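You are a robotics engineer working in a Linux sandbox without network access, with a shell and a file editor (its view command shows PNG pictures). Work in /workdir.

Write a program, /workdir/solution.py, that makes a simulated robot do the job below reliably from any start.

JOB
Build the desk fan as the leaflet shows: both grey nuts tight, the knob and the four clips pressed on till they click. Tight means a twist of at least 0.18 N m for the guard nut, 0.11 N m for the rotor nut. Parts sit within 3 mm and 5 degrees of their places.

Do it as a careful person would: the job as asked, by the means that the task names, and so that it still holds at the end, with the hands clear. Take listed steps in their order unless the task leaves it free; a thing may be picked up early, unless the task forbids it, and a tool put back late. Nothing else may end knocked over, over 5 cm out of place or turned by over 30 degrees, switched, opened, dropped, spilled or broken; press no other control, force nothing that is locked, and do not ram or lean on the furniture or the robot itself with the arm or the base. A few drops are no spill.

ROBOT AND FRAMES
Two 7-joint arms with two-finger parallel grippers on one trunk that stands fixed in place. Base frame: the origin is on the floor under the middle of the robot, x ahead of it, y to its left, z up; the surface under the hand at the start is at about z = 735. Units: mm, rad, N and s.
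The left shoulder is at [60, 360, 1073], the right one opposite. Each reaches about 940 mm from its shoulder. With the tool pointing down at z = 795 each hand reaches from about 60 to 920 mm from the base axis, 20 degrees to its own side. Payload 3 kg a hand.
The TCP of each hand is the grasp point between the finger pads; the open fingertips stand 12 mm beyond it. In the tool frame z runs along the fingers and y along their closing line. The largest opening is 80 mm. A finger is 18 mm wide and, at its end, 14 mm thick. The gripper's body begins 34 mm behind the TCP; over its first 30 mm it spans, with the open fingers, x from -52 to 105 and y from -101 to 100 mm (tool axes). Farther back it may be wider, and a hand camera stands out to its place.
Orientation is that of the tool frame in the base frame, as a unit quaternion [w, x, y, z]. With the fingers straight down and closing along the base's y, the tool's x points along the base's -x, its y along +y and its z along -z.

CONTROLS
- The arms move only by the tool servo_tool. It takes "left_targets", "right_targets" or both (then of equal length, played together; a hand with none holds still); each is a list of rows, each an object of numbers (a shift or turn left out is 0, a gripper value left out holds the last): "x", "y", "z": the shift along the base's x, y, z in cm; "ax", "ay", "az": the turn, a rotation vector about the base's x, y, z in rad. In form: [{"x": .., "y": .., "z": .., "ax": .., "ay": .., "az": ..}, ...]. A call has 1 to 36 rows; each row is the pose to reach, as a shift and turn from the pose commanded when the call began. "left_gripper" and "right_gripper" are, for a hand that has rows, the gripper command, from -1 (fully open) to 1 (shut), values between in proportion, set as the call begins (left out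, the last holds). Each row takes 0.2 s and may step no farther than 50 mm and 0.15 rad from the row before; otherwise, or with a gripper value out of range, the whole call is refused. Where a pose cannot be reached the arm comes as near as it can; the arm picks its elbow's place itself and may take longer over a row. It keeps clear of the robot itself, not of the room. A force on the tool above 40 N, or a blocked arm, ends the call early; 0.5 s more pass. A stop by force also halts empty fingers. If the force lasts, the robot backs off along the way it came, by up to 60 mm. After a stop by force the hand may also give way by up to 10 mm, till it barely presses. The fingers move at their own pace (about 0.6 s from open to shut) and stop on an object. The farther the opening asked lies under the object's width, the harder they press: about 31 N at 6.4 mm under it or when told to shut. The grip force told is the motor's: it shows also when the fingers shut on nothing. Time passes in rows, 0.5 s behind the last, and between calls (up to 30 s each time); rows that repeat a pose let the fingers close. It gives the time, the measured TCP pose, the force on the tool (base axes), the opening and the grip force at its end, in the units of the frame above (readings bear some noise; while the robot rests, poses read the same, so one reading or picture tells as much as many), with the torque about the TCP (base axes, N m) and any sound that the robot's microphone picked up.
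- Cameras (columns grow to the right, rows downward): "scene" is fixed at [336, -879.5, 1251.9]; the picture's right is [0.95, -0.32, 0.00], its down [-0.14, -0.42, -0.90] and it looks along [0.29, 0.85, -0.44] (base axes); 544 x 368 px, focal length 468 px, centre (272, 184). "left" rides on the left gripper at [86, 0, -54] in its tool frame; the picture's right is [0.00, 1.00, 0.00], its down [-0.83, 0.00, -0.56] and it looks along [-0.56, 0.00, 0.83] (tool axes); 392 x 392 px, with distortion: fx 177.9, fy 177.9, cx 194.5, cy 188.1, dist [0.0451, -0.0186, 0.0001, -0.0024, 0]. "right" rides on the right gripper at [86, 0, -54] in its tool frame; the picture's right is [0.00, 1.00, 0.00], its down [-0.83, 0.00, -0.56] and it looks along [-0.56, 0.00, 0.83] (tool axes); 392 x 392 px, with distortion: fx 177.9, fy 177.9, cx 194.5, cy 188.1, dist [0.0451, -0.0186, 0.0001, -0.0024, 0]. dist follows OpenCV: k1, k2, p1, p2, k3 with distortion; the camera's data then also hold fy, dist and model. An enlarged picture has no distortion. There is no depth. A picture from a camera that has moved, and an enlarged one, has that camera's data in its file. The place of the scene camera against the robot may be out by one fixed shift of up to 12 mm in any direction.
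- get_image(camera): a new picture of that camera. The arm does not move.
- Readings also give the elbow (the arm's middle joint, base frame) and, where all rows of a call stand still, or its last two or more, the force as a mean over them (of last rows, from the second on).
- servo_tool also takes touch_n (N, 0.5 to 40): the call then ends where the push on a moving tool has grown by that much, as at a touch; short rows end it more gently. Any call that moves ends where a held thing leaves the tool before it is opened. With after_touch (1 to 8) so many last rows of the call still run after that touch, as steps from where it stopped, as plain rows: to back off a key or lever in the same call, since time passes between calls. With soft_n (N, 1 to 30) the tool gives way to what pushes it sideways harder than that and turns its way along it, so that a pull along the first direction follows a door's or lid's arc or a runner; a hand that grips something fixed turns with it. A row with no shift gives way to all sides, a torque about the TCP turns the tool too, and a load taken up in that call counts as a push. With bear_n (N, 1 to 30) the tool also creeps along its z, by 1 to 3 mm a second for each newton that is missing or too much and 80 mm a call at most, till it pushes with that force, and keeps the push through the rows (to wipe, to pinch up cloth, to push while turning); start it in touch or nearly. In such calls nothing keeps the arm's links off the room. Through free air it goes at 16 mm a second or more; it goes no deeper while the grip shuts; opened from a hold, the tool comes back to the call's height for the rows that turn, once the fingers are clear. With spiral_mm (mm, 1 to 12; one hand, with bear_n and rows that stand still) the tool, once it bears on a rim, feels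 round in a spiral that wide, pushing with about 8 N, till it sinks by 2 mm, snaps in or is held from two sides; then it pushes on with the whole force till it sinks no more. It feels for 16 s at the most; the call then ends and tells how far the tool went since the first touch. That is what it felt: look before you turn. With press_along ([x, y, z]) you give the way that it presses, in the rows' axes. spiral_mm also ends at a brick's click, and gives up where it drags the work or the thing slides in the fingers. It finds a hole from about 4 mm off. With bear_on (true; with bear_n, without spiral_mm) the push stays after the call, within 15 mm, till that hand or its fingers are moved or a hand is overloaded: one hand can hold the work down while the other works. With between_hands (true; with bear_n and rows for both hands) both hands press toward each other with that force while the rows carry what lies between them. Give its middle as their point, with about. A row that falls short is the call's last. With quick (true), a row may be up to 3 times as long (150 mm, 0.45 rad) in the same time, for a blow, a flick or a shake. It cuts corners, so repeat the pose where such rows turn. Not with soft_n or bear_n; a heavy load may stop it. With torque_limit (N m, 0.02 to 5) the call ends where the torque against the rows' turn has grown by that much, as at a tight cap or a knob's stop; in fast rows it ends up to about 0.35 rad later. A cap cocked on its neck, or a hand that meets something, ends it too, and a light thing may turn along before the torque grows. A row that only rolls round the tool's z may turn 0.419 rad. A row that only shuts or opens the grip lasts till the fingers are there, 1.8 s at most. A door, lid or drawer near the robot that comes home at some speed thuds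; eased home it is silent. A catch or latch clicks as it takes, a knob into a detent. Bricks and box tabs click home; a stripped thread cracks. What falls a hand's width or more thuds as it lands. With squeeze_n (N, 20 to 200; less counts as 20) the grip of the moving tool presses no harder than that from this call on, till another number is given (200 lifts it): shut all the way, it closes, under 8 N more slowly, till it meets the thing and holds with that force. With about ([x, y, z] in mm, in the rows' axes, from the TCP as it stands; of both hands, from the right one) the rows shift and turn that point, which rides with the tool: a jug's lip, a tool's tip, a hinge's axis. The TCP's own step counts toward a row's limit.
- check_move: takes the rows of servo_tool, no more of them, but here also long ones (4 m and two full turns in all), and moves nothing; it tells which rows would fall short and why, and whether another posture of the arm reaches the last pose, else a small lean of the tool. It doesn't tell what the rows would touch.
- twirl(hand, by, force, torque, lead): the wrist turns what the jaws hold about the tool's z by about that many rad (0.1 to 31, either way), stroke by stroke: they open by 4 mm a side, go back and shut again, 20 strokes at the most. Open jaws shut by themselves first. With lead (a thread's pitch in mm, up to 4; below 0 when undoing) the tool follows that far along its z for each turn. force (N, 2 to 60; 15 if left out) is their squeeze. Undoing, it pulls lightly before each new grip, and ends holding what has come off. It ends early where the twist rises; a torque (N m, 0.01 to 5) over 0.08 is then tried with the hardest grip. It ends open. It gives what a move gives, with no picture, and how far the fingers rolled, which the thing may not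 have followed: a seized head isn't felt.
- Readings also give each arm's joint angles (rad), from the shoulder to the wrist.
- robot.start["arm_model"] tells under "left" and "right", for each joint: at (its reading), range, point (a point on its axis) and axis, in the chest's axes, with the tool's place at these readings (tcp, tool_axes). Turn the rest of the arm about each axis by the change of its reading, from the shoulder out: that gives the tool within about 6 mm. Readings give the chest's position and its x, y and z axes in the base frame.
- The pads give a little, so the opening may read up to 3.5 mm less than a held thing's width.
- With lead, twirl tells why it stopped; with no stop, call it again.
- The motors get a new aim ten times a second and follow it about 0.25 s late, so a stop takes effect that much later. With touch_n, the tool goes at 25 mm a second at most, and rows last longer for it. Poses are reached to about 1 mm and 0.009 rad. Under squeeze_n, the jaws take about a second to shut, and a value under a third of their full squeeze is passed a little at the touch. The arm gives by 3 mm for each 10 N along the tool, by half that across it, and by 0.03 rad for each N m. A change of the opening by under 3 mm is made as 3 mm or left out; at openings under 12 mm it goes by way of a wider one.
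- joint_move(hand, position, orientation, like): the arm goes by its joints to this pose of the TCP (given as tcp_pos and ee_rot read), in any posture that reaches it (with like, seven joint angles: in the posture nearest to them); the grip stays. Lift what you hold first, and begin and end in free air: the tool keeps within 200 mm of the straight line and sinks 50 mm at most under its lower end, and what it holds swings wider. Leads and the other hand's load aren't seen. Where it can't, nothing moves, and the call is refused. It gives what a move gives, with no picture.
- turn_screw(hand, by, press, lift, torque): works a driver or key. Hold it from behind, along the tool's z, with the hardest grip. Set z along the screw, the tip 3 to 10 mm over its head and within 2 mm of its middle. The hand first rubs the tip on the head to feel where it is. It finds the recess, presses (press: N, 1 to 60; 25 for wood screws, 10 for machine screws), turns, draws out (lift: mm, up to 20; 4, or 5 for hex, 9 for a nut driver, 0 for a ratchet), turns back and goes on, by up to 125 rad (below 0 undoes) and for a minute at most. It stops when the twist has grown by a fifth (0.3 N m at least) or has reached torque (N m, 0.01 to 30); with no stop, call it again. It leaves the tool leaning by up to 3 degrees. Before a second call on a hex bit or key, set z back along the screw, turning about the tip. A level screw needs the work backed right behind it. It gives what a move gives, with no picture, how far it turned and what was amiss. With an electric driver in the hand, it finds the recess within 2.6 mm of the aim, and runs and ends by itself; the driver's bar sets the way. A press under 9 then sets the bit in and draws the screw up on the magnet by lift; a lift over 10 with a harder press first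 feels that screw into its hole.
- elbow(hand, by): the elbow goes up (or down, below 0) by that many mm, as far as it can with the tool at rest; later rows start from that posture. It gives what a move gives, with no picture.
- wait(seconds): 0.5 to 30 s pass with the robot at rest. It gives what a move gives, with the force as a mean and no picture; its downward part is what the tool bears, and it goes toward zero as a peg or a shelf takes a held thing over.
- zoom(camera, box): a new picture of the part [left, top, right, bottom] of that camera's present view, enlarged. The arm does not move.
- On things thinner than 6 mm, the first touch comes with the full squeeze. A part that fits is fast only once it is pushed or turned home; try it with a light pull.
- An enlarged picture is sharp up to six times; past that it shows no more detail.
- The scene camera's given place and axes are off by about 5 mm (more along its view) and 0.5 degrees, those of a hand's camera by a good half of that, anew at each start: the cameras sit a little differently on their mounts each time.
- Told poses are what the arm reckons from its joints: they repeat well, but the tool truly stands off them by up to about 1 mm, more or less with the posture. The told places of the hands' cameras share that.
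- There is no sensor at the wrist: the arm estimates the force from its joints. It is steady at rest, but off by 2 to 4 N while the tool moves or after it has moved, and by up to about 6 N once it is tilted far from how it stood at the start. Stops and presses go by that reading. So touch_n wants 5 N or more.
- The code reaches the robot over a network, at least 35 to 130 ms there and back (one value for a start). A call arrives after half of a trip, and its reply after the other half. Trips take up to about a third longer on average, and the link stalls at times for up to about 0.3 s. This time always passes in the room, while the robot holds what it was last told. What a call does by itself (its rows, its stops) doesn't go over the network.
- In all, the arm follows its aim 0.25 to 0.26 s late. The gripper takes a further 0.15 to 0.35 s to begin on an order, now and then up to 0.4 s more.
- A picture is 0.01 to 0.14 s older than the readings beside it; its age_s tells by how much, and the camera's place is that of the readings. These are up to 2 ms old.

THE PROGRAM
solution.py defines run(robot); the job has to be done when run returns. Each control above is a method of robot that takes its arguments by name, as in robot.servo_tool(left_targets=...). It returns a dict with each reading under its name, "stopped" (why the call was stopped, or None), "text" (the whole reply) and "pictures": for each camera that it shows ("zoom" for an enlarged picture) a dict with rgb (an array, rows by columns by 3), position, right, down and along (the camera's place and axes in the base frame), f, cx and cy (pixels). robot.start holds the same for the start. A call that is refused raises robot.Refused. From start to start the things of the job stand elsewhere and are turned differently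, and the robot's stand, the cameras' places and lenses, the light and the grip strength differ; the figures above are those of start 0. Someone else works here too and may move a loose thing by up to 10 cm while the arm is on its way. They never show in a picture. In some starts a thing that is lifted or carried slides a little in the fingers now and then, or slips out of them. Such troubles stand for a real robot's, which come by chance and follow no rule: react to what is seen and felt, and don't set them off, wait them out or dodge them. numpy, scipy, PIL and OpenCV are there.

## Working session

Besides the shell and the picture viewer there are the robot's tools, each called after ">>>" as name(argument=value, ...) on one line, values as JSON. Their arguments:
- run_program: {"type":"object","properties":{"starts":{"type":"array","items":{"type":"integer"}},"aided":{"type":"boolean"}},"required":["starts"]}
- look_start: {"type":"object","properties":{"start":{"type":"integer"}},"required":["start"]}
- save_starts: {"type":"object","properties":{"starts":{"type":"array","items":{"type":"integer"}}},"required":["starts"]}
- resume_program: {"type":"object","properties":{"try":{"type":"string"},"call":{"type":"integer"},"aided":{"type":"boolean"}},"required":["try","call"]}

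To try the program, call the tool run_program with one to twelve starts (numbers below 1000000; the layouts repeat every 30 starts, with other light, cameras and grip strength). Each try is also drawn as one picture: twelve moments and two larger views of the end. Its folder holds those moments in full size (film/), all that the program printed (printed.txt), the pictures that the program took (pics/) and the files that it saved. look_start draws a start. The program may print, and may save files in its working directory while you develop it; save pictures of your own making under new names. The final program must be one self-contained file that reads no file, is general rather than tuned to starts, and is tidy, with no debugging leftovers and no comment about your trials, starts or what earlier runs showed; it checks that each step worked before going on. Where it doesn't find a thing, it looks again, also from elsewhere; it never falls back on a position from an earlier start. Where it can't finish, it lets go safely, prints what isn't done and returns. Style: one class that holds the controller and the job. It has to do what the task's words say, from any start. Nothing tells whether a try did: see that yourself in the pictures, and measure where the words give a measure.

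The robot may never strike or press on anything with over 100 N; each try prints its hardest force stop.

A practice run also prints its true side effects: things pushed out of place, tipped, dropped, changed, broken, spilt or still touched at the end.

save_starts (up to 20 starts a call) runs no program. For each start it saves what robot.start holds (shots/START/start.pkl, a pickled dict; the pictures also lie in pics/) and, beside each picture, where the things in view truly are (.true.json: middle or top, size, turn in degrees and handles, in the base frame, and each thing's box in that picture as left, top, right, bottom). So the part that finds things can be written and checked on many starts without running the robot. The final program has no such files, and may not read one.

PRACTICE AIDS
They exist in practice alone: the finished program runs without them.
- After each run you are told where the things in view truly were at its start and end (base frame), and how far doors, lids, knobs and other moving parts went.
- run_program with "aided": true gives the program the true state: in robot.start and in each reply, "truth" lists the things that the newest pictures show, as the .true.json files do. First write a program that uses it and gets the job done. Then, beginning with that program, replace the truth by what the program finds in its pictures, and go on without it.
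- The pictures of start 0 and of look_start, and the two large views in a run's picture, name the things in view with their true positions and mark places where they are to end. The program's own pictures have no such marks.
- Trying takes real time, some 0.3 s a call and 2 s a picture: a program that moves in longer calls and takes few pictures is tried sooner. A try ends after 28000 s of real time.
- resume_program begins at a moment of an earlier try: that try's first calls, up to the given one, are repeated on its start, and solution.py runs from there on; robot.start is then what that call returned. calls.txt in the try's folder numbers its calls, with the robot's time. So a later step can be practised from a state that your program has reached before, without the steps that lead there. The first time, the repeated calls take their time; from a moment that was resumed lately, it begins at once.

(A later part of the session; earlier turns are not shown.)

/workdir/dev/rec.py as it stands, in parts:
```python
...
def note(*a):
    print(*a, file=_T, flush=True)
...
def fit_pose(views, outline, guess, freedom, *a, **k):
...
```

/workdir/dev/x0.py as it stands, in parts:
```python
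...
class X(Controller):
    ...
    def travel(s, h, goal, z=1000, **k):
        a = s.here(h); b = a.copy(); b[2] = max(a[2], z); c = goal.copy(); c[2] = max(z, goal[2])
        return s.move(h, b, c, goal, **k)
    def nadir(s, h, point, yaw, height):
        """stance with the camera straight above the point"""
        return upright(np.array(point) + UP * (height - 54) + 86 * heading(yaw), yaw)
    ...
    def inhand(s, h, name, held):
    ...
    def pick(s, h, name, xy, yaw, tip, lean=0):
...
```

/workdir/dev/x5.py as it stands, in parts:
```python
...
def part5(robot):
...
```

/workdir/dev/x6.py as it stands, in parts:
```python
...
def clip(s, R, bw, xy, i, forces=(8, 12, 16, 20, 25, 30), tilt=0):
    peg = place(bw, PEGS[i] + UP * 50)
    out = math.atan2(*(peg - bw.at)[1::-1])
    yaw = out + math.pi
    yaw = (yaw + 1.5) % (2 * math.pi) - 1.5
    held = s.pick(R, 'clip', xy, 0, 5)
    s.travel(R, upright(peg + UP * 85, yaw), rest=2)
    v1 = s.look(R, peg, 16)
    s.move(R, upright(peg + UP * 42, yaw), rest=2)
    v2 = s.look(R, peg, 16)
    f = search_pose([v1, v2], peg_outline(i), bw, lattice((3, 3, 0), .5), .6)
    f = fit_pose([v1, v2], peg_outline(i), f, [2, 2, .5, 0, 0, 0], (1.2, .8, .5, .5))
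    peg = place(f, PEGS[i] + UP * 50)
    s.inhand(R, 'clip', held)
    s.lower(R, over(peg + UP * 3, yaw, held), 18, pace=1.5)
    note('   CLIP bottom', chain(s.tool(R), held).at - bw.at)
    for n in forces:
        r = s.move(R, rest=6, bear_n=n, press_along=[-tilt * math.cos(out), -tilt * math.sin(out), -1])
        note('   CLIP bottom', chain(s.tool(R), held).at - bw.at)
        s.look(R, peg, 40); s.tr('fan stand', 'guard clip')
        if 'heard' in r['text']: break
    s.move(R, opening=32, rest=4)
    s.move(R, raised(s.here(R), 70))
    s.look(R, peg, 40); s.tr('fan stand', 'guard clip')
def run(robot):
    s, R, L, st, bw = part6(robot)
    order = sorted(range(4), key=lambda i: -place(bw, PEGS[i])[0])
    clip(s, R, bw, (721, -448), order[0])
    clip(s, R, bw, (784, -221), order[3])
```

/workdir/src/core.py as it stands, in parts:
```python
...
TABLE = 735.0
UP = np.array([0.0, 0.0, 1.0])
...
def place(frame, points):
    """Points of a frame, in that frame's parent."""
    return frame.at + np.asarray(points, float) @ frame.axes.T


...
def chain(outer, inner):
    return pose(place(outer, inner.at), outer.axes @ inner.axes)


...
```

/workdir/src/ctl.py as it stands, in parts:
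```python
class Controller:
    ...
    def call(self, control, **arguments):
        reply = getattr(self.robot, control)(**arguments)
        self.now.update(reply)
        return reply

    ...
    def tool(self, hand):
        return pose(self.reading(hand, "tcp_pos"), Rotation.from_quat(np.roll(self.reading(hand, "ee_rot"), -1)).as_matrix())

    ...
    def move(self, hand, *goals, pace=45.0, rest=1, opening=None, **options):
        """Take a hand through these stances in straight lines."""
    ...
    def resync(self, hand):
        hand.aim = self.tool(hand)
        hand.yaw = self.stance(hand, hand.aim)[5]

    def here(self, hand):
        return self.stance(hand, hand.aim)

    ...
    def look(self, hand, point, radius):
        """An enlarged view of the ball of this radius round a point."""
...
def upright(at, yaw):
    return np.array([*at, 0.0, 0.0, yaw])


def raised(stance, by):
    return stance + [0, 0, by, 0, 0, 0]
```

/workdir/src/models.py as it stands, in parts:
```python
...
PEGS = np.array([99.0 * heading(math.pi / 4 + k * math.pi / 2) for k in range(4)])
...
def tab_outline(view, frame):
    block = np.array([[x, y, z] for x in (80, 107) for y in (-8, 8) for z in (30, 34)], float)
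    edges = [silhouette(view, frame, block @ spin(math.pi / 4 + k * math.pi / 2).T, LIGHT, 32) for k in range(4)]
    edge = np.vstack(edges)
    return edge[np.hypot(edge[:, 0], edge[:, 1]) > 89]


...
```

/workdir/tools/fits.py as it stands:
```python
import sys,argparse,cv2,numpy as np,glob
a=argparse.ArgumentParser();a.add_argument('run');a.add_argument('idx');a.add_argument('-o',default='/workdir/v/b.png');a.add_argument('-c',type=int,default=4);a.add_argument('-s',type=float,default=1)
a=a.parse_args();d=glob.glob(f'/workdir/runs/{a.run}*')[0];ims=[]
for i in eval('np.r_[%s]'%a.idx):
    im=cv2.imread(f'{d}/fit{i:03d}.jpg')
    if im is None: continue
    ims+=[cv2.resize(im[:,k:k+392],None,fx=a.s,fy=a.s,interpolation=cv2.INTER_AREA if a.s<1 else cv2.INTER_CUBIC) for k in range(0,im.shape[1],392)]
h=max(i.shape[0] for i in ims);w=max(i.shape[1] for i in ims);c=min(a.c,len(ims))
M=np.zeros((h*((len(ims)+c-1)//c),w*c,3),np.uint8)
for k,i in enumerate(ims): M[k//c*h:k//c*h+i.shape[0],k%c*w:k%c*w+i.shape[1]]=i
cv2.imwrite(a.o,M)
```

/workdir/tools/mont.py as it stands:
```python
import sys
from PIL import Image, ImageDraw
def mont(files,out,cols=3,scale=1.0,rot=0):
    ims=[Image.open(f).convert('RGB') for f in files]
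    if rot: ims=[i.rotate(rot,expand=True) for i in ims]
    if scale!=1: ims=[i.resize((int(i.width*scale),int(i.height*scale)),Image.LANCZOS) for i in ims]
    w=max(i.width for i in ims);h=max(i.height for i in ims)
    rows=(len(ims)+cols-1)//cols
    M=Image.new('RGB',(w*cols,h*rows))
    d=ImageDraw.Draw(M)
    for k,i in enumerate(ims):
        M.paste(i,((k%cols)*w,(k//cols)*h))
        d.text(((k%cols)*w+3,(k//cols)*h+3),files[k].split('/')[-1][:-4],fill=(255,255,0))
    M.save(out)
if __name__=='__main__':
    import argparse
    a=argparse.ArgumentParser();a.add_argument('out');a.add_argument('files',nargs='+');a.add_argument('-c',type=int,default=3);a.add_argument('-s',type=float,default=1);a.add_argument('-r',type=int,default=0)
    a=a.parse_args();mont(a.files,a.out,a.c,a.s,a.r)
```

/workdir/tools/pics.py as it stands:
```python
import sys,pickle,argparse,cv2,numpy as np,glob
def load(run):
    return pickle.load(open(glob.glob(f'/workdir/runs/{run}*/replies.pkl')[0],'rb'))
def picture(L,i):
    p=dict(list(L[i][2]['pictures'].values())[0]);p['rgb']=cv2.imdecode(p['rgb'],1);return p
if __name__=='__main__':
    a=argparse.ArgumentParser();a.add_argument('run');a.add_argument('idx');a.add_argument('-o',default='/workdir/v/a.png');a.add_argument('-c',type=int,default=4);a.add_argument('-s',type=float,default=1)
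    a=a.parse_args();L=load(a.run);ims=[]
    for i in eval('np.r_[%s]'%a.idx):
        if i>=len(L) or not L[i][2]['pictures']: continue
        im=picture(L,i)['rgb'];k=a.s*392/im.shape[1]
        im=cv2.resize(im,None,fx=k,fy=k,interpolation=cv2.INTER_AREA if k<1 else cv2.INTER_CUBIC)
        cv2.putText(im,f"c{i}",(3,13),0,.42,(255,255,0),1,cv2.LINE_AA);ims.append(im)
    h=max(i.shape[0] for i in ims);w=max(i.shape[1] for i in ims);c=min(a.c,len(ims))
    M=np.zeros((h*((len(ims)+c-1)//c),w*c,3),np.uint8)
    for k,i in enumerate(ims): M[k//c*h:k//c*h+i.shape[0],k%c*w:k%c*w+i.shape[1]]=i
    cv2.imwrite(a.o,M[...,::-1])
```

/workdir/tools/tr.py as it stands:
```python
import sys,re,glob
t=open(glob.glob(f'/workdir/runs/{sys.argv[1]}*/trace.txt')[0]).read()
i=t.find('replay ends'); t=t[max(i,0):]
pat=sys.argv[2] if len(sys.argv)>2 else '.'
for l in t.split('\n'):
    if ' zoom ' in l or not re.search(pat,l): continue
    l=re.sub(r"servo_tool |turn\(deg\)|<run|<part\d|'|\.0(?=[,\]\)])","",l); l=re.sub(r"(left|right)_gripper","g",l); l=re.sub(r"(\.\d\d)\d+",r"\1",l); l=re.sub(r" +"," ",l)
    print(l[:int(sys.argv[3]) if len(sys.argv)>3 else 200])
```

```bash
cd /workdir && python tools/tr.py 027 'TRUTH|bottom|STOP|fit|bear|Error|lag' 240 | sed -n '/twirl/,$p'
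```

```text
c252 t=414.1 twirl r n=0 {by: 12, force: 20, torque: 0.15, lead: 1.25} part6 | [563.1, -99.2, 920.8] F [-2.6, 0.5, 1] M [-0.03, -0.37, 0.12] w 41.9 0.0 | STOP the twist at the wrist rose to the torque asked for | fingers rolled: 3.96 stroke
 TRUTH [(fan stand, [539, -102, 826], -82, 0), (fan rotor, [560, -102, 896], -90, 0), (rotor nut, [563, -99, 916], 131, 0)]
 fit053 state at [562.11 -98.48 906.69] moved [ 0. -0.02 -0.21] [-0. 0. -0.] support 0.57
 fit054 part6 at [562.59 -99.47 859.44] moved [ 0.48 -1.01 -0.46] [ 0. -0. -0.23] support 0.82
 TRUTH [(bowl guard, [563, -99, 885], 98, 0)]
 fit055 part6 at [ 505.2 -319.12 734.68] moved [ 0.2 -0.12 -0.32] [-0. 0. 0.45] support 0.80
 fit056 check at [ 504.98 -319.17 774.9 ] moved [0.01 0.03 0.89] [ 0.18 -0.24 0.01] support 0.64
 TRUTH [(domed guard, [505, -319, 798], 63, 0)]
 fit057 check at [562.91 -99.6 938.87] moved [ 0.09 -0.04 -0.37] [-0.29 -0.01 0.01] support 0.62
 TRUTH [(domed guard, [563, -99, 963], 98, 0)]
 fit058 check at [562.79 -98.79 919.29] moved [-0.14 0.1 0.08] [0.18 0.32 0.01] support 0.64
 TRUTH [(domed guard, [563, -99, 943], 98, 0)]
 lag [0.25 0.33 0. ]
 DOME bottom [ 0.96 -1.05 158.9 ]
 fit059 check at [563.03 -99.58 893.46] moved [-0.27 -0.03 0.12] [0.11 0.4 0.15] support 0.65
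 TRUTH [(domed guard, [563, -100, 917], 98, 0)]
 TRUTH [(bowl guard, [563, -99, 885], 98, 0), (domed guard, [563, -99, 917], 98, 0)]
 fit060 spot at [ 721.38 -448.18 733.72] moved [ 0.38 -0.18 -1.28] [0. 0. 0.] support 0.55
 fit061 inhand at [ 722.09 -448.05 733.39] moved [ 0.74 -0.18 -0. ] [-0.49 0.31 0. ] support 0.88
 fit062 inhand at [ 721.7 -448.23 773.5 ] moved [ 0.73 -0.18 -0. ] [-0.5 0.42 0. ] support 0.94
 fit063 clip at [ 564.96 -101.23 859.44] moved [-0.63 0.74 -0. ] [-0. -0. 0.] support 0.68
 fit064 inhand at [ 640.17 -158.54 934.31] moved [-0.96 0.89 0. ] [0.64 0.39 0. ] support 0.98
 lag [-0.3 0.03 0. ]
c311 t=465.3 r n=14 {touch_n: 7} move<lower<clip | [644.2, -160.8, 925.5] F [-3.6, -0.1, 2.9] M [0.16, -0.68, 0.05] w 15.0 30.7 | STOP stopped in row 8 (right hand): touch | 
 CLIP bottom [ 81.63 -61.33 48.98]
c312 t=467.0 r n=6 {bear_n: 8, press_along: [0, -0, -1]} move<clip | [644.3, -160.8, 925.5] F [-5.3, -1, 8.2] M [0.15, -0.65, 0.07] w 15.0 30.7 | 
 CLIP bottom [ 81.73 -61.33 48.98]
 TRUTH [(fan stand, [539, -102, 826], -82, 0), (guard clip, [784, -221, 744], -161, 0), (guard clip, [760, -106, 744], -167, 0), (guard clip, [659, -147, 744], 16, 0), (guard clip, [644, -161, 919], 33, 0)]
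c314 t=468.9 r n=6 {bear_n: 12, press_along: [0, -0, -1]} move<clip | [645.2, -160.5, 925.5] F [-5.3, -0.9, 11.7] M [0.17, -0.6, 0.07] w 15.0 30.9 | 
 CLIP bottom [ 82.66 -61.04 48.98]
 TRUTH [(fan stand, [539, -102, 826], -82, 0), (guard clip, [784, -221, 744], -161, 0), (guard clip, [760, -106, 744], -167, 0), (guard clip, [659, -147, 744], 16, 0), (guard clip, [645, -161, 919], 33, 0)]
c316 t=470.7 r n=6 {bear_n: 16, press_along: [0, -0, -1]} move<clip | [645.7, -160.5, 925.4] F [-5, -2.3, 16.2] M [0.09, -0.62, 0.02] w 15.0 31.0 | 
 CLIP bottom [ 83.22 -60.99 48.88]
 TRUTH [(fan stand, [539, -102, 826], -82, 0), (guard clip, [784, -221, 744], -161, 0), (guard clip, [760, -106, 744], -167, 0), (guard clip, [659, -147, 744], 16, 0), (guard clip, [646, -161, 919], 34, 0)]
c318 t=472.6 r n=6 {bear_n: 20, press_along: [0, -0, -1]} move<clip | [646.2, -161.2, 924.3] F [-3.4, -2.7, 19.7] M [0.06, -0.49, 0.02] w 15.4 30.8 | 
 CLIP bottom [ 83.74 -61.73 47.78]
 TRUTH [(fan stand, [539, -102, 826], -82, 0), (guard clip, [784, -221, 744], -161, 0), (guard clip, [760, -106, 744], -167, 0), (guard clip, [659, -147, 744], 16, 0), (guard clip, [646, -161, 918], 37, 7)]
c320 t=474.4 r n=6 {bear_n: 25, press_along: [0, -0, -1]} move<clip | [647.1, -162.6, 922] F [-2, -3.4, 24.8] M [-0.03, -0.39, 0.06] w 15.4 31.2 | 
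 CLIP bottom [ 84.65 -63.1 45.48]
 TRUTH [(fan stand, [539, -102, 826], -82, 0), (guard clip, [784, -221, 744], -161, 0), (guard clip, [760, -106, 744], -167, 0), (guard clip, [659, -147, 744], 16, 0), (guard clip, [647, -162, 917], 39, 20)]
c322 t=475.7 r n=6 {bear_n: 30, press_along: [0, -0, -1]} move<clip | [646.6, -162.5, 916] F [-5.1, 0.7, 4.2] M [-0.03, -0.22, 0.03] w 15.4 31.0 | STOP stopped in row 4 (right hand): the force on the tool passed its limit at 40 N (the readi
 CLIP bottom [ 84.14 -63.03 39.48]
 TRUTH [(fan stand, [539, -102, 826], -82, 0), (guard clip, [784, -221, 744], -161, 0), (guard clip, [760, -106, 744], -167, 0), (guard clip, [659, -147, 744], 16, 0), (guard clip, [646, -162, 914], 44, 35)]
 TRUTH [(fan stand, [539, -102, 826], -82, 0), (guard clip, [784, -221, 744], -161, 0), (guard clip, [760, -106, 744], -167, 0), (guard clip, [659, -147, 744], 16, 0), (guard clip, [642, -159, 909], 56, 0)]
 fit065 spot at [ 783.81 -220.68 733.38] moved [ 0.81 0.32 -1.62] [ 0. 0. -0.] support 0.59
 fit066 inhand at [ 785.67 -221.24 733. ] moved [ 2.1 -0.08 0.01] [-0.72 -0.87 0. ] support 0.94
 fit067 inhand at [ 785.83 -221.31 772.87] moved [ 1.67 -0.01 -0. ] [-0.29 -0.11 0. ] support 0.97
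 fit068 clip at [560.23 -97.15 859.49] moved [ 0.64 -0.68 0.05] [0. 0. 0.] support 0.65
 fit069 inhand at [485.44 -40.52 934.06] moved [ 1.68 -1.2 0. ] [-0.68 -0.54 0. ] support 0.95
 lag [ 0.24 -0.05 0. ]
c343 t=499.6 r n=14 {touch_n: 7} move<lower<clip | [481.6, -37.2, 925.1] F [-2.9, 1, 2.7] M [-0.14, -0.24, 0.04] w 15.0 31.1 | STOP stopped in row 7 (right hand): touch | stops so far: 1, the hardest at 40 N
 CLIP bottom [-81.2 62.38 48.94]
c344 t=501.4 r n=6 {bear_n: 8, press_along: [-0, 0, -1]} move<clip | [481.7, -37.1, 925] F [-4.6, -0.4, 8.7] M [-0.17, -0.22, 0.05] w 15.0 30.9 | stops so far: 1, the hardest at 40 N
 CLIP bottom [-81.06 62.5 48.84]
 TRUTH [(fan stand, [539, -102, 826], -82, 0), (guard clip, [482, -37, 919], 162, 0), (guard clip, [760, -106, 744], -167, 0), (guard clip, [659, -147, 744], 16, 0), (guard clip, [642, -159, 909], 56, 0)]
c346 t=503.2 r n=6 {bear_n: 12, press_along: [-0, 0, -1]} move<clip | [481.7, -36.6, 924.9] F [-5.9, -0.9, 12.9] M [-0.21, -0.22, 0.04] w 15.0 31.1 | stops so far: 1, the hardest at 40 N
 CLIP bottom [-81.06 63. 48.74]
 TRUTH [(fan stand, [538, -102, 826], -82, 0), (guard clip, [482, -37, 919], 162, 0), (guard clip, [760, -106, 744], -167, 0), (guard clip, [659, -147, 744], 16, 0), (guard clip, [642, -159, 910], 56, 0)]
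c348 t=505.0 r n=6 {bear_n: 16, press_along: [-0, 0, -1]} move<clip | [481.8, -36.4, 924.8] F [-4.8, -1.4, 15.3] M [-0.17, -0.09, 0.11] w 15.0 31.3 | stops so far: 1, the hardest at 40 N
 CLIP bottom [-80.92 63.22 48.64]
 TRUTH [(fan stand, [538, -102, 826], -82, 0), (guard clip, [482, -36, 919], 161, 1), (guard clip, [760, -106, 744], -167, 0), (guard clip, [659, -147, 744], 16, 0), (guard clip, [642, -159, 910], 56, 0)]
c350 t=506.9 r n=6 {bear_n: 20, press_along: [-0, 0, -1]} move<clip | [481.4, -36.1, 923.9] F [-6.3, -0.6, 19.6] M [-0.2, -0.12, 0.08] w 15.4 31.1 | stops so far: 1, the hardest at 40 N
 CLIP bottom [-81.31 63.55 47.74]
 TRUTH [(fan stand, [538, -102, 826], -82, 0), (guard clip, [481, -36, 919], 159, 4), (guard clip, [760, -106, 744], -167, 0), (guard clip, [659, -147, 744], 16, 0), (guard clip, [642, -159, 910], 56, 0)]
c352 t=508.7 r n=6 {bear_n: 25, press_along: [-0, 0, -1]} move<clip | [481.1, -34.8, 922.3] F [-10.2, 0, 24] M [-0.21, -0.15, 0.05] w 15.4 31.3 | stops so far: 1, the hardest at 40 N
 CLIP bottom [-81.61 64.85 46.14]
 TRUTH [(fan stand, [538, -102, 826], -82, 0), (guard clip, [481, -35, 918], 157, 10), (guard clip, [760, -106, 744], -167, 0), (guard clip, [659, -147, 744], 16, 0), (guard clip, [642, -158, 910], 56, 0)]
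c354 t=510.4 r n=6 {bear_n: 30, press_along: [-0, 0, -1]} move<clip | [480.4, -34.7, 918.2] F [-3.9, 0, 1.4] M [-0.06, -0.55, -0.02] w 15.4 30.9 | STOP stopped in row 6 (right hand): the force on the tool passed its limit at 48 N (the readi
 CLIP bottom [-82.32 64.92 42.04]
 TRUTH [(fan stand, [539, -102, 826], -82, 0), (guard clip, [480, -34, 917], 155, 28), (guard clip, [760, -106, 744], -167, 0), (guard clip, [659, -147, 744], 16, 0), (guard clip, [642, -159, 909], 56, 0)]
 TRUTH [(fan stand, [539, -102, 826], -82, 0), (guard clip, [263, 196, 743], -129, 90), (guard clip, [760, -106, 744], -167, 0), (guard clip, [659, -147, 744], 16, 0), (guard clip, [642, -159, 909], 56, 0)]
```

```bash
cd /workdir && python tools/fits.py 027 63,68,58,59 -c 4 -s .9
```

```text
(no output)
```

View /workdir/v/b.png

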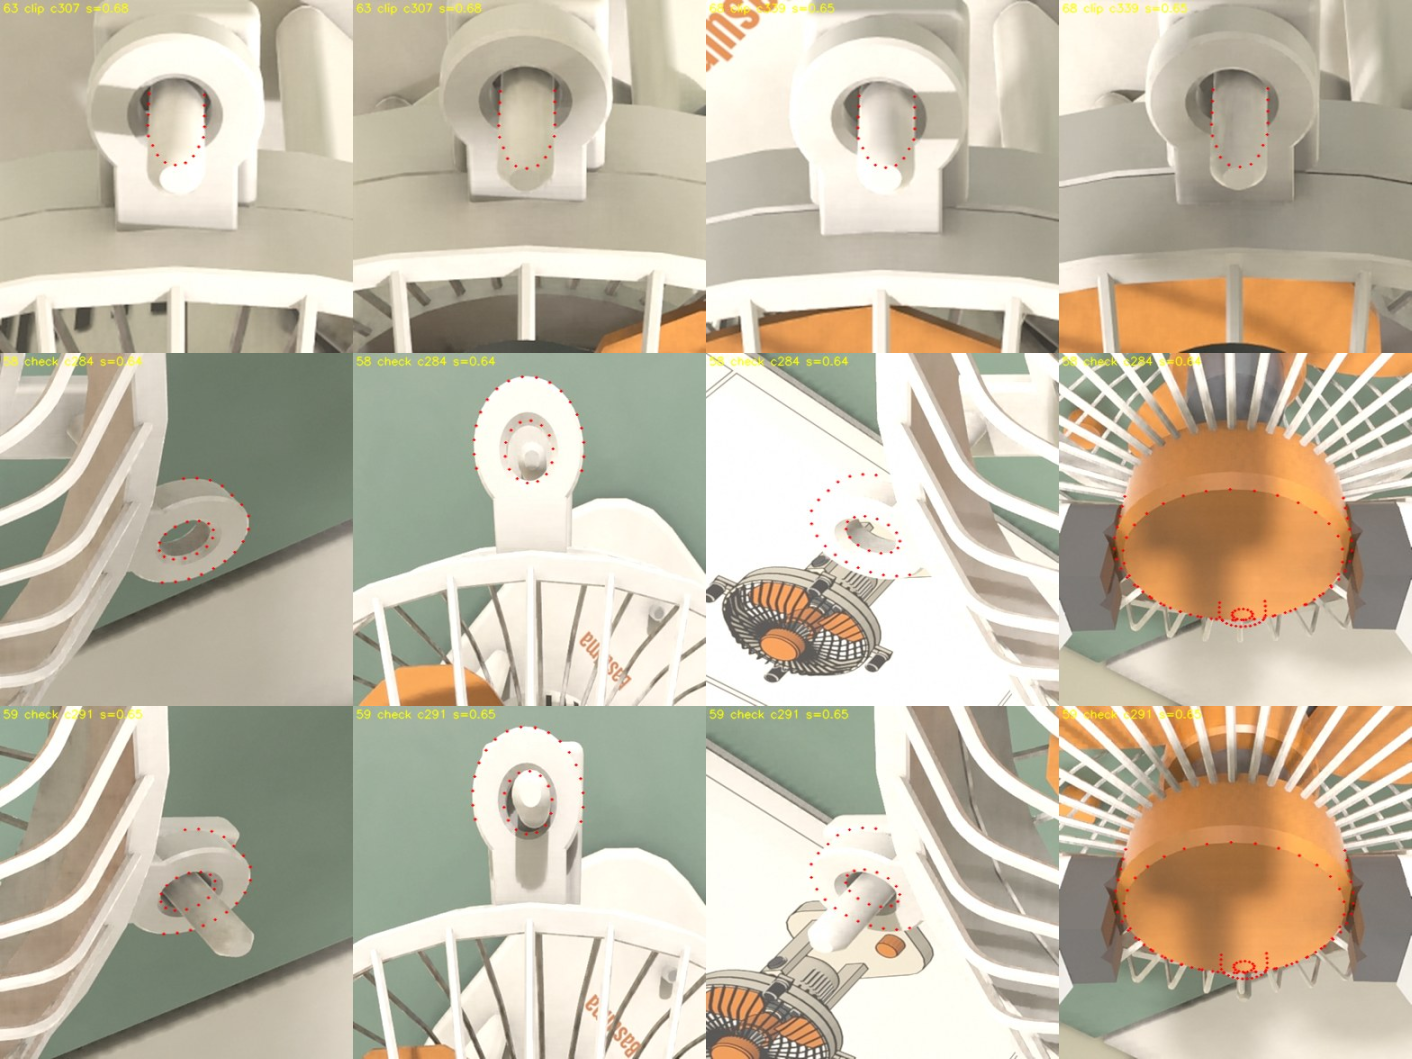

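```bash
cd /workdir
python - <<'EOF'
t=open('/workdir/dev/x6.py').read()
a=t.index("    s.travel(R, upright(peg + UP * 85, yaw), rest=2)"); b=t.index("    s.inhand(R, 'clip', held)")
t=t[:a]+"""    def tabs(view, frame):
        return tab_outline(view, frame)
    s.travel(R, s.nadir(R, bw.at + UP * 34, yaw, 200), rest=2)
    vs = [s.look(R, place(bw, p + UP * 36), 24) for p in PEGS]
    bw = fit_pose(vs, tabs, bw, [2, 2, .5, 0, 0, .03], (2, 1.2, .8, .6))
    peg = place(bw, PEGS[i] + UP * 50)
    s.move(R, s.nadir(R, peg, yaw, 130), rest=2); s.look(R, peg, 18)
    s.move(R, upright(peg + UP * 42, yaw), rest=2)
    s.look(R, peg, 16)
"""+t[b:]
t=t.replace("    for n in forces:\n","    for n in forces if chain(s.tool(R), held).at[2] - bw.at[2] < 46 else ():\n")
t=t.replace("    clip(s, R, bw, (784, -221), order[3])\n","    clip(s, R, bw, (784, -221), order[3], (15, 25, 30))\n    clip(s, R, bw, (760, -106), order[2], (26, 30), .15)\n")
t=t.replace("    held = s.pick(R, 'clip', xy, 0, 5)","    held = s.pick(R, 'clip', xy, 0 if xy[1] < -200 else 1.3, 5)")
open('/workdir/dev/x6.py','w').write(t)
EOF
python build.py src/core.py src/models.py src/ctl.py dev/x0.py dev/x3.py dev/x4.py dev/x5.py dev/x6.py dev/rec.py 021:158
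```

```text
built
```

>>> resume_program(try="021_start0", call=158, aided=true)

```text
start 0: the program ran to its end; ended at 526 s after 217 calls; force stops 0; side effects: none; picture: runs/028_start0/film.png
truly, at the start (base frame, mm): fan stand middle [539.0, -105.0, 826.0], turned -73.0 degrees; bowl guard middle [483.0, 82.0, 760.0], turned 89.0 degrees; shaft spacer middle [699.0, -83.0, 739.0], turned -29.0 degrees; fan rotor middle [729.0, 125.0, 746.0], turned -78.0 degrees; domed guard middle [505.0, -319.0, 758.0], turned 63.0 degrees; speed knob middle [764.0, -32.0, 743.0], turned 39.0 degrees; guard nut middle [688.0, -374.0, 741.0], turned 177.0 degrees; rotor nut middle [752.0, -335.0, 743.0], turned 126.0 degrees; guard clip middle [784.0, -221.0, 744.0], turned -161.0 degrees; guard clip middle [760.0, -106.0, 744.0], turned -167.0 degrees; guard clip middle [659.0, -147.0, 744.0], turned 16.0 degrees; guard clip middle [721.0, -448.0, 744.0], turned -110.0 degrees; suitcase wheel middle [550.0, -499.0, 741.0], turned -90.0 degrees; suitcase wheel middle [636.0, -499.0, 741.0], turned -90.0 degrees; suitcase wheel middle [550.0, -585.0, 741.0], turned -90.0 degrees; suitcase wheel middle [636.0, -585.0, 741.0], turned -90.0 degrees
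truly, at the end (base frame, mm): fan stand middle [538.0, -102.0, 826.0], turned -82.0 degrees; bowl guard middle [562.0, -99.0, 885.0], turned 98.0 degrees; shaft spacer middle [563.0, -99.0, 880.0], turned 146.0 degrees; fan rotor middle [561.0, -102.0, 896.0], turned -79.0 degrees; domed guard middle [562.0, -99.0, 917.0], turned 98.0 degrees; speed knob middle [764.0, -32.0, 743.0], turned 39.0 degrees; guard nut middle [563.0, -99.0, 870.0], turned 179.0 degrees; rotor nut middle [563.0, -99.0, 916.0], turned 126.0 degrees; guard clip middle [483.0, -39.0, 908.0], turned 160.0 degrees; guard clip middle [503.0, -178.0, 908.0], turned 172.0 degrees; guard clip middle [659.0, -147.0, 744.0], turned 16.0 degrees; guard clip middle [642.0, -158.0, 909.0], turned 32.0 degrees; folded teal t-shirt middle [508.0, 470.0, 766.0], turned -89.0 degrees; folded grey t-shirt middle [500.0, 462.0, 745.0], turned -91.0 degrees; brush tray middle [307.0, 465.0, 744.0], turned -90.0 degrees; suitcase wheel middle [636.0, -499.0, 741.0], turned -90.0 degrees
```

```bash
cd /workdir && python tools/tr.py 028 'TRUTH|bottom|STOP|fit|bear|Error|lag' 300 | sed -n '/DOME/,$p' | sed 's/(guard clip, \[[0-9]*, -[0-9]*, 744\], [-0-9]*, 0),\?//g; s/press_along/pa/' | cut -c1-220
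```

```text
 DOME bottom [ 0.23 -0.36 158.71]
 fit059 check at [562.42 -98.54 893.66] moved [-0.06 0.07 0.29] [0.3 0.09 0.13] support 0.69
 TRUTH [(domed guard, [563, -99, 917], 99, 0)]
 TRUTH [(bowl guard, [562, -99, 885], 98, 0), (domed guard, [563, -99, 917], 99, 0)]
 fit060 spot at [ 721.46 -448.38 733.81] moved [ 0.46 -0.38 -1.19] [0. 0. 0.] support 0.52
 fit061 inhand at [ 722.4 -448.8 733.37] moved [ 0.81 -0.18 -0. ] [-0.31 0.36 0. ] support 0.97
 fit062 inhand at [ 722.53 -448.59 773.31] moved [ 0.82 -0.23 -0. ] [-0.44 0.43 0. ] support 0.98
 fit063 clip at [562.46 -98.57 859.58] moved [0.32 0.18 0.04] [ 0. 0. -0.] support 0.35
 fit064 inhand at [ 641.14 -156.78 933.64] moved [-1.04 0.99 -0. ] [0.64 0.36 0. ] support 0.96
 lag [ 0.02 -0.1 0. ]
c316 t=464.0 r n=14 {touch_n: 7} move<lower<clip | [642.1, -157, 923.7] F [-3.2, 1.6, 2] M [-0.14, -0.47, 0.22] w 15.0 31.2 | STOP stopped in row 9 (right hand): touch | 
 CLIP bottom [ 79.64 -58.43 46.92]
 TRUTH [(fan stand, [538, -102, 826], -81, 0),    (guard clip, [642, -158, 909], 33, 0)]
 fit065 spot at [ 783.9 -220.97 733.38] moved [-0.1 0.03 -1.62] [0. 0. 0.] support 0.65
 fit066 inhand at [ 785.21 -221.08 733.31] moved [1.45 0.01 0. ] [-0.18 -0.9 0. ] support 0.95
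 fit067 inhand at [ 785.28 -221.08 773.33] moved [ 0.9 -0.17 -0. ] [-0.52 0.21 0. ] support 0.94
 fit068 clip at [562.16 -98.72 859.61] moved [0.02 0.03 0.06] [-0. -0. -0.02] support 0.37
 fit069 inhand at [483.86 -41.14 934.23] moved [ 1.18 -0.77 -0. ] [-0.52 -0.71 0. ] support 0.94
 lag [ 0.17 -0.09 0. ]
c341 t=490.1 r n=14 {touch_n: 7} move<lower<clip | [482.8, -39.8, 916] F [-1.9, 0.2, 3.5] M [-0.11, -0.45, -0.08] w 15.0 30.5 | STOP stopped in row 12 (right hand): touch | 
 CLIP bottom [-79.15 58.73 39.47]
c342 t=491.8 r n=6 {bear_n: 15, pa: [-0, 0, -1]} move<clip | [482.8, -39.2, 915.8] F [-1.7, -0.6, 15.5] M [-0.09, -0.42, -0.05] w 15.0 30.7 | 
 CLIP bottom [-79.1 59.38 39.27]
 TRUTH [(fan stand, [538, -102, 826], -81, 0), (guard clip, [483, -39, 909], 163, 0),   (guard clip, [642, -158, 910], 33, 0)]
c344 t=493.8 r n=6 {bear_n: 25, pa: [-0, 0, -1]} move<clip | [482.9, -38.7, 912.7] F [-4.9, -0.8, 23.1] M [-0.19, -0.39, 0.14] w 15.4 30.8 | heard: snap
 CLIP bottom [-78.97 59.94 36.17]
 TRUTH [(fan stand, [538, -102, 826], -81, 0), (guard clip, [483, -39, 908], 160, 0),   (guard clip, [641, -157, 910], 33, 0)]
 TRUTH [(fan stand, [538, -102, 826], -82, 0), (guard clip, [483, -39, 908], 160, 0),   (guard clip, [642, -158, 909], 33, 0)]
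 fit070 spot at [ 759.79 -105.61 733.63] moved [ 0.79 0.39 -1.37] [-0. -0. 0.] support 0.56
 fit071 inhand at [ 761.21 -105.63 733.72] moved [ 0.16 0.32 -0. ] [ 0.37 -0.38 0. ] support 0.93
 fit072 inhand at [ 759.57 -106.64 771.47] moved [-0.29 -0.18 -0. ] [-0.66 0.67 -0. ] support 0.77
 fit073 clip at [562.4 -98.39 859.61] moved [0.26 0.36 0.07] [ 0. -0. -0.29] support 0.37
 fit074 inhand at [ 502.09 -177.75 932.17] moved [ 0.12 0.29 -0. ] [ 0.29 -0.19 0. ] support 0.94
 lag [-0.11 0.02 0. ]
c370 t=520.3 r n=14 {touch_n: 7} move<lower<clip | [504.1, -176.9, 918.5] F [-2.2, 0.7, 1.4] M [-0.12, -0.32, 0.19] w 15.0 30.6 | STOP stopped in row 13 (right hand): touch | 
 CLIP bottom [-58.74 -79.11 40.01]
c371 t=522.1 r n=6 {bear_n: 26, pa: [0.08, 0.12, -1]} move<clip | [504.2, -176.7, 916.4] F [-10.3, -5.7, 23.7] M [-0.16, -0.21, 0.16] w 15.0 31.1 | heard: snap
 CLIP bottom [-58.61 -78.89 37.91]
 TRUTH [(fan stand, [538, -102, 826], -82, 0), (guard clip, [483, -39, 908], 160, 0), (guard clip, [503, -178, 908], 172, 1),  (guard clip, [642, -158, 909], 32, 0)]
 TRUTH [(fan stand, [538, -102, 826], -82, 0), (guard clip, [483, -39, 908], 160, 0), (guard clip, [503, -178, 908], 172, 0),  (guard clip, [642, -158, 909], 32, 0)]
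```

```bash
cd /workdir
grep -n "zoom" runs/028*/trace.txt | sed -n '/c30[0-9]/,$p' | awk '{print $1,$4}' | tr '\n' ' '; python tools/fits.py 028 63,68 -c 4 -s .8;  python tools/pics.py 028 310,335,364,312 -c 4 -s .8; python tools/mont.py v/c.png v/b.png v/a.png -c 1
```

```text
474:c301 look<inhand<pick 478:c303 look<inhand<pick 482:c305 look<clip<run 483:c306 look<clip<run 484:c307 look<clip<run 485:c308 look<clip<run 488:c310 look<clip<run 490:c312 look<clip<run 491:c313 look<inhand<clip 501:c319 look<clip<run 504:c321 look<spot<pick 506:c323 look<spot<pick 510:c326 look<inhand<pick 514:c328 look<inhand<pick 518:c330 look<clip<run 519:c331 look<clip<run 520:c332 look<clip<run 521:c333 look<clip<run 524:c335 look<clip<run 526:c337 look<clip<run 527:c338 look<inhand<clip 537:c343 look<clip<run 541:c345 look<clip<run 545:c348 look<clip<run 548:c350 look<spot<pick 550:c352 look<spot<pick 554:c355 look<inhand<pick 558:c357 look<inhand<pick 562:c359 look<clip<run 563:c360 look<clip<run 564:c361 look<clip<run 565:c362 look<clip<run 568:c364 look<clip<run 570:c366 look<clip<run 571:c367 look<inhand<clip 581:c372 look<clip<run 585:c375 look<clip<run 
```

View /workdir/v/c.png

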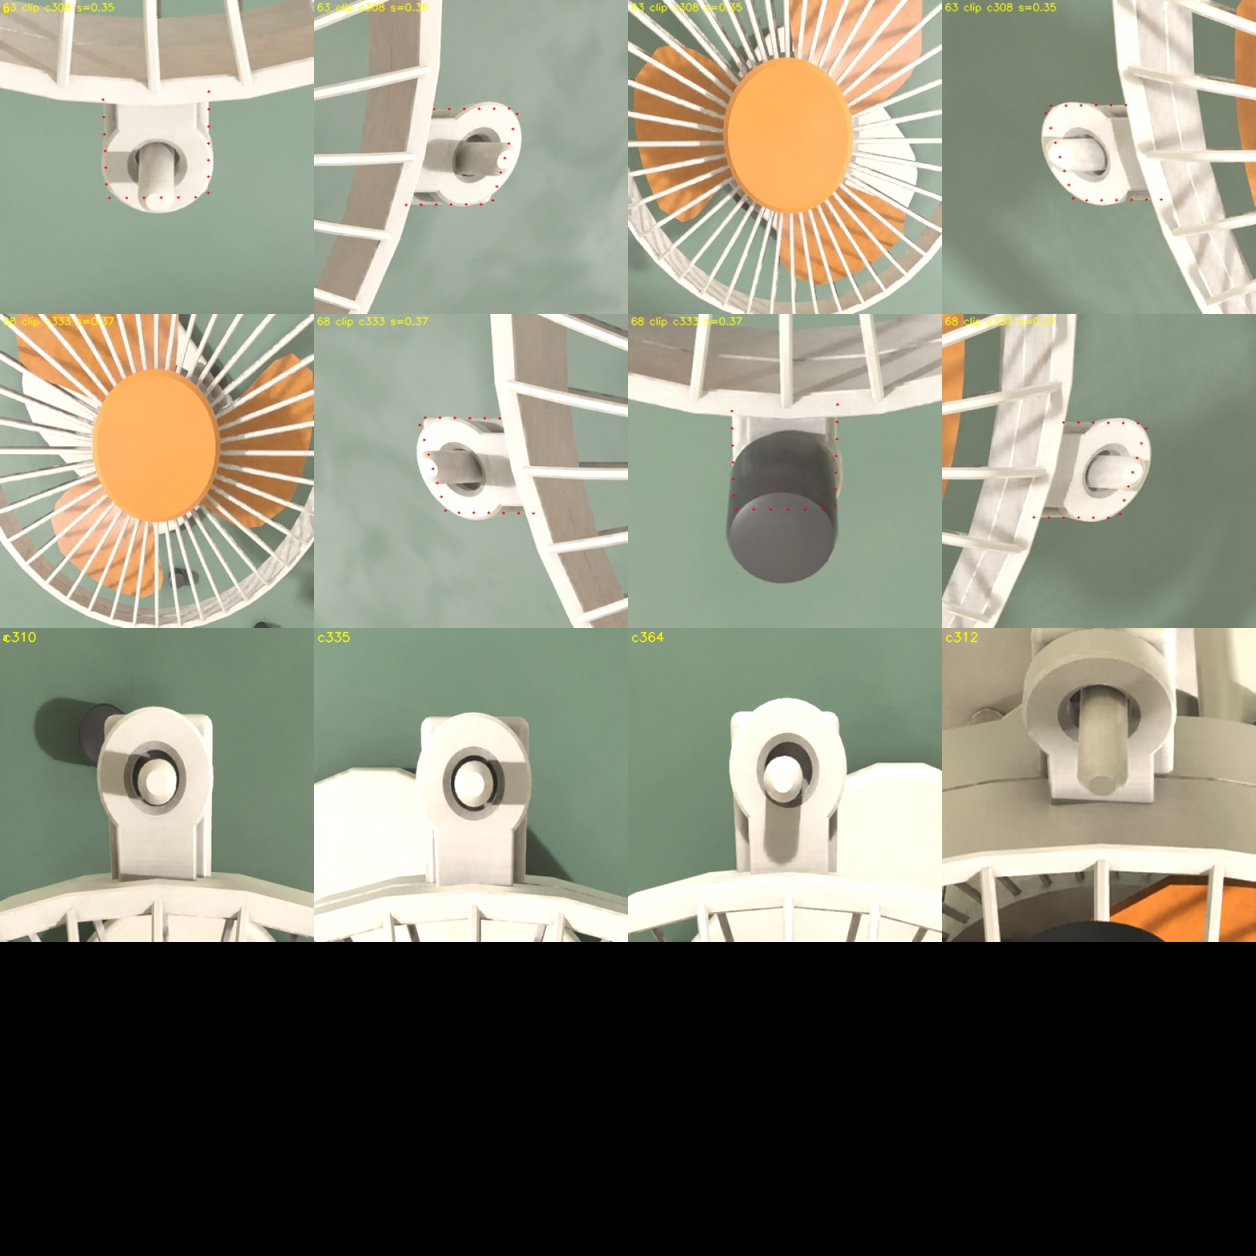

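```bash
cd /workdir && cat > dev/x7.py <<'EOF'
def run(robot):
    s, R, L, st, state, stroke = part5(robot)
    r = s.call('twirl', hand='right', by=12, force=20, torque=.08, lead=1.25); state()
    note(r['text'][-200:])
    s.resync(R)
    for F in (1, 6, 12, 18):
        stroke(s.now['right_joint angles'][6] + 2.5, 3, 42); s.resync(R)
        g = s.here(R); g[:2] = st.at[:2]; g[2] = TABLE + 187
        s.move(R, g, rest=1); s.move(R, opening=0, rest=4)
        for k in range(6):
            r = stroke(-.1, 0, 0, pace=.025, **(dict(bear_n=F) if F > 1 else {})); state()
        s.move(R, raised(s.here(R), F * .3), rest=1)
EOF
python build.py src/core.py src/models.py src/ctl.py dev/x0.py dev/x3.py dev/x4.py dev/x5.py dev/x7.py dev/rec.py 021:158
```

```text
built
```

>>> resume_program(try="021_start0", call=158, aided=true)

```text
start 0: the program ran to its end; ended at 476 s after 159 calls; force stops 0; side effects: fan spinner is still touched; picture: runs/029_start0/film.png
truly, at the start (base frame, mm): fan stand middle [539.0, -105.0, 826.0], turned -73.0 degrees; bowl guard middle [483.0, 82.0, 760.0], turned 89.0 degrees; shaft spacer middle [699.0, -83.0, 739.0], turned -29.0 degrees; fan rotor middle [729.0, 125.0, 746.0], turned -78.0 degrees; domed guard middle [505.0, -319.0, 758.0], turned 63.0 degrees; speed knob middle [764.0, -32.0, 743.0], turned 39.0 degrees; guard nut middle [688.0, -374.0, 741.0], turned 177.0 degrees; rotor nut middle [752.0, -335.0, 743.0], turned 126.0 degrees; guard clip middle [784.0, -221.0, 744.0], turned -161.0 degrees; guard clip middle [760.0, -106.0, 744.0], turned -167.0 degrees; guard clip middle [659.0, -147.0, 744.0], turned 16.0 degrees; guard clip middle [721.0, -448.0, 744.0], turned -110.0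 degrees; suitcase wheel middle [550.0, -499.0, 741.0], turned -90.0 degrees; suitcase wheel middle [636.0, -499.0, 741.0], turned -90.0 degrees; suitcase wheel middle [550.0, -585.0, 741.0], turned -90.0 degrees; suitcase wheel middle [636.0, -585.0, 741.0], turned -90.0 degrees
truly, at the end (base frame, mm): fan stand middle [538.0, -100.0, 826.0], turned -87.0 degrees; bowl guard middle [562.0, -99.0, 885.0], turned 92.0 degrees; shaft spacer middle [563.0, -99.0, 880.0], turned 142.0 degrees; fan rotor middle [560.0, -103.0, 896.0], turned -84.0 degrees; domed guard middle [505.0, -319.0, 758.0], turned 63.0 degrees; speed knob middle [764.0, -32.0, 743.0], turned 39.0 degrees; guard nut middle [563.0, -99.0, 870.0], turned 174.0 degrees; rotor nut middle [563.0, -99.0, 916.0], turned 120.0 degrees; guard clip middle [784.0, -221.0, 744.0], turned -161.0 degrees; guard clip middle [760.0, -106.0, 744.0], turned -167.0 degrees; guard clip middle [659.0, -147.0, 744.0], turned 16.0 degrees; guard clip middle [721.0, -448.0, 744.0], turned -110.0 degrees; folded teal t-shirt middle [508.0, 470.0, 766.0], turned -89.0 degrees; folded grey t-shirt middle [500.0, 462.0, 745.0], turned -91.0 degrees; brush tray middle [307.0, 465.0, 744.0], turned -90.0 degrees; desk fan leaflet middle [934.0, -165.0, 868.0], turned -90.0 degrees
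```

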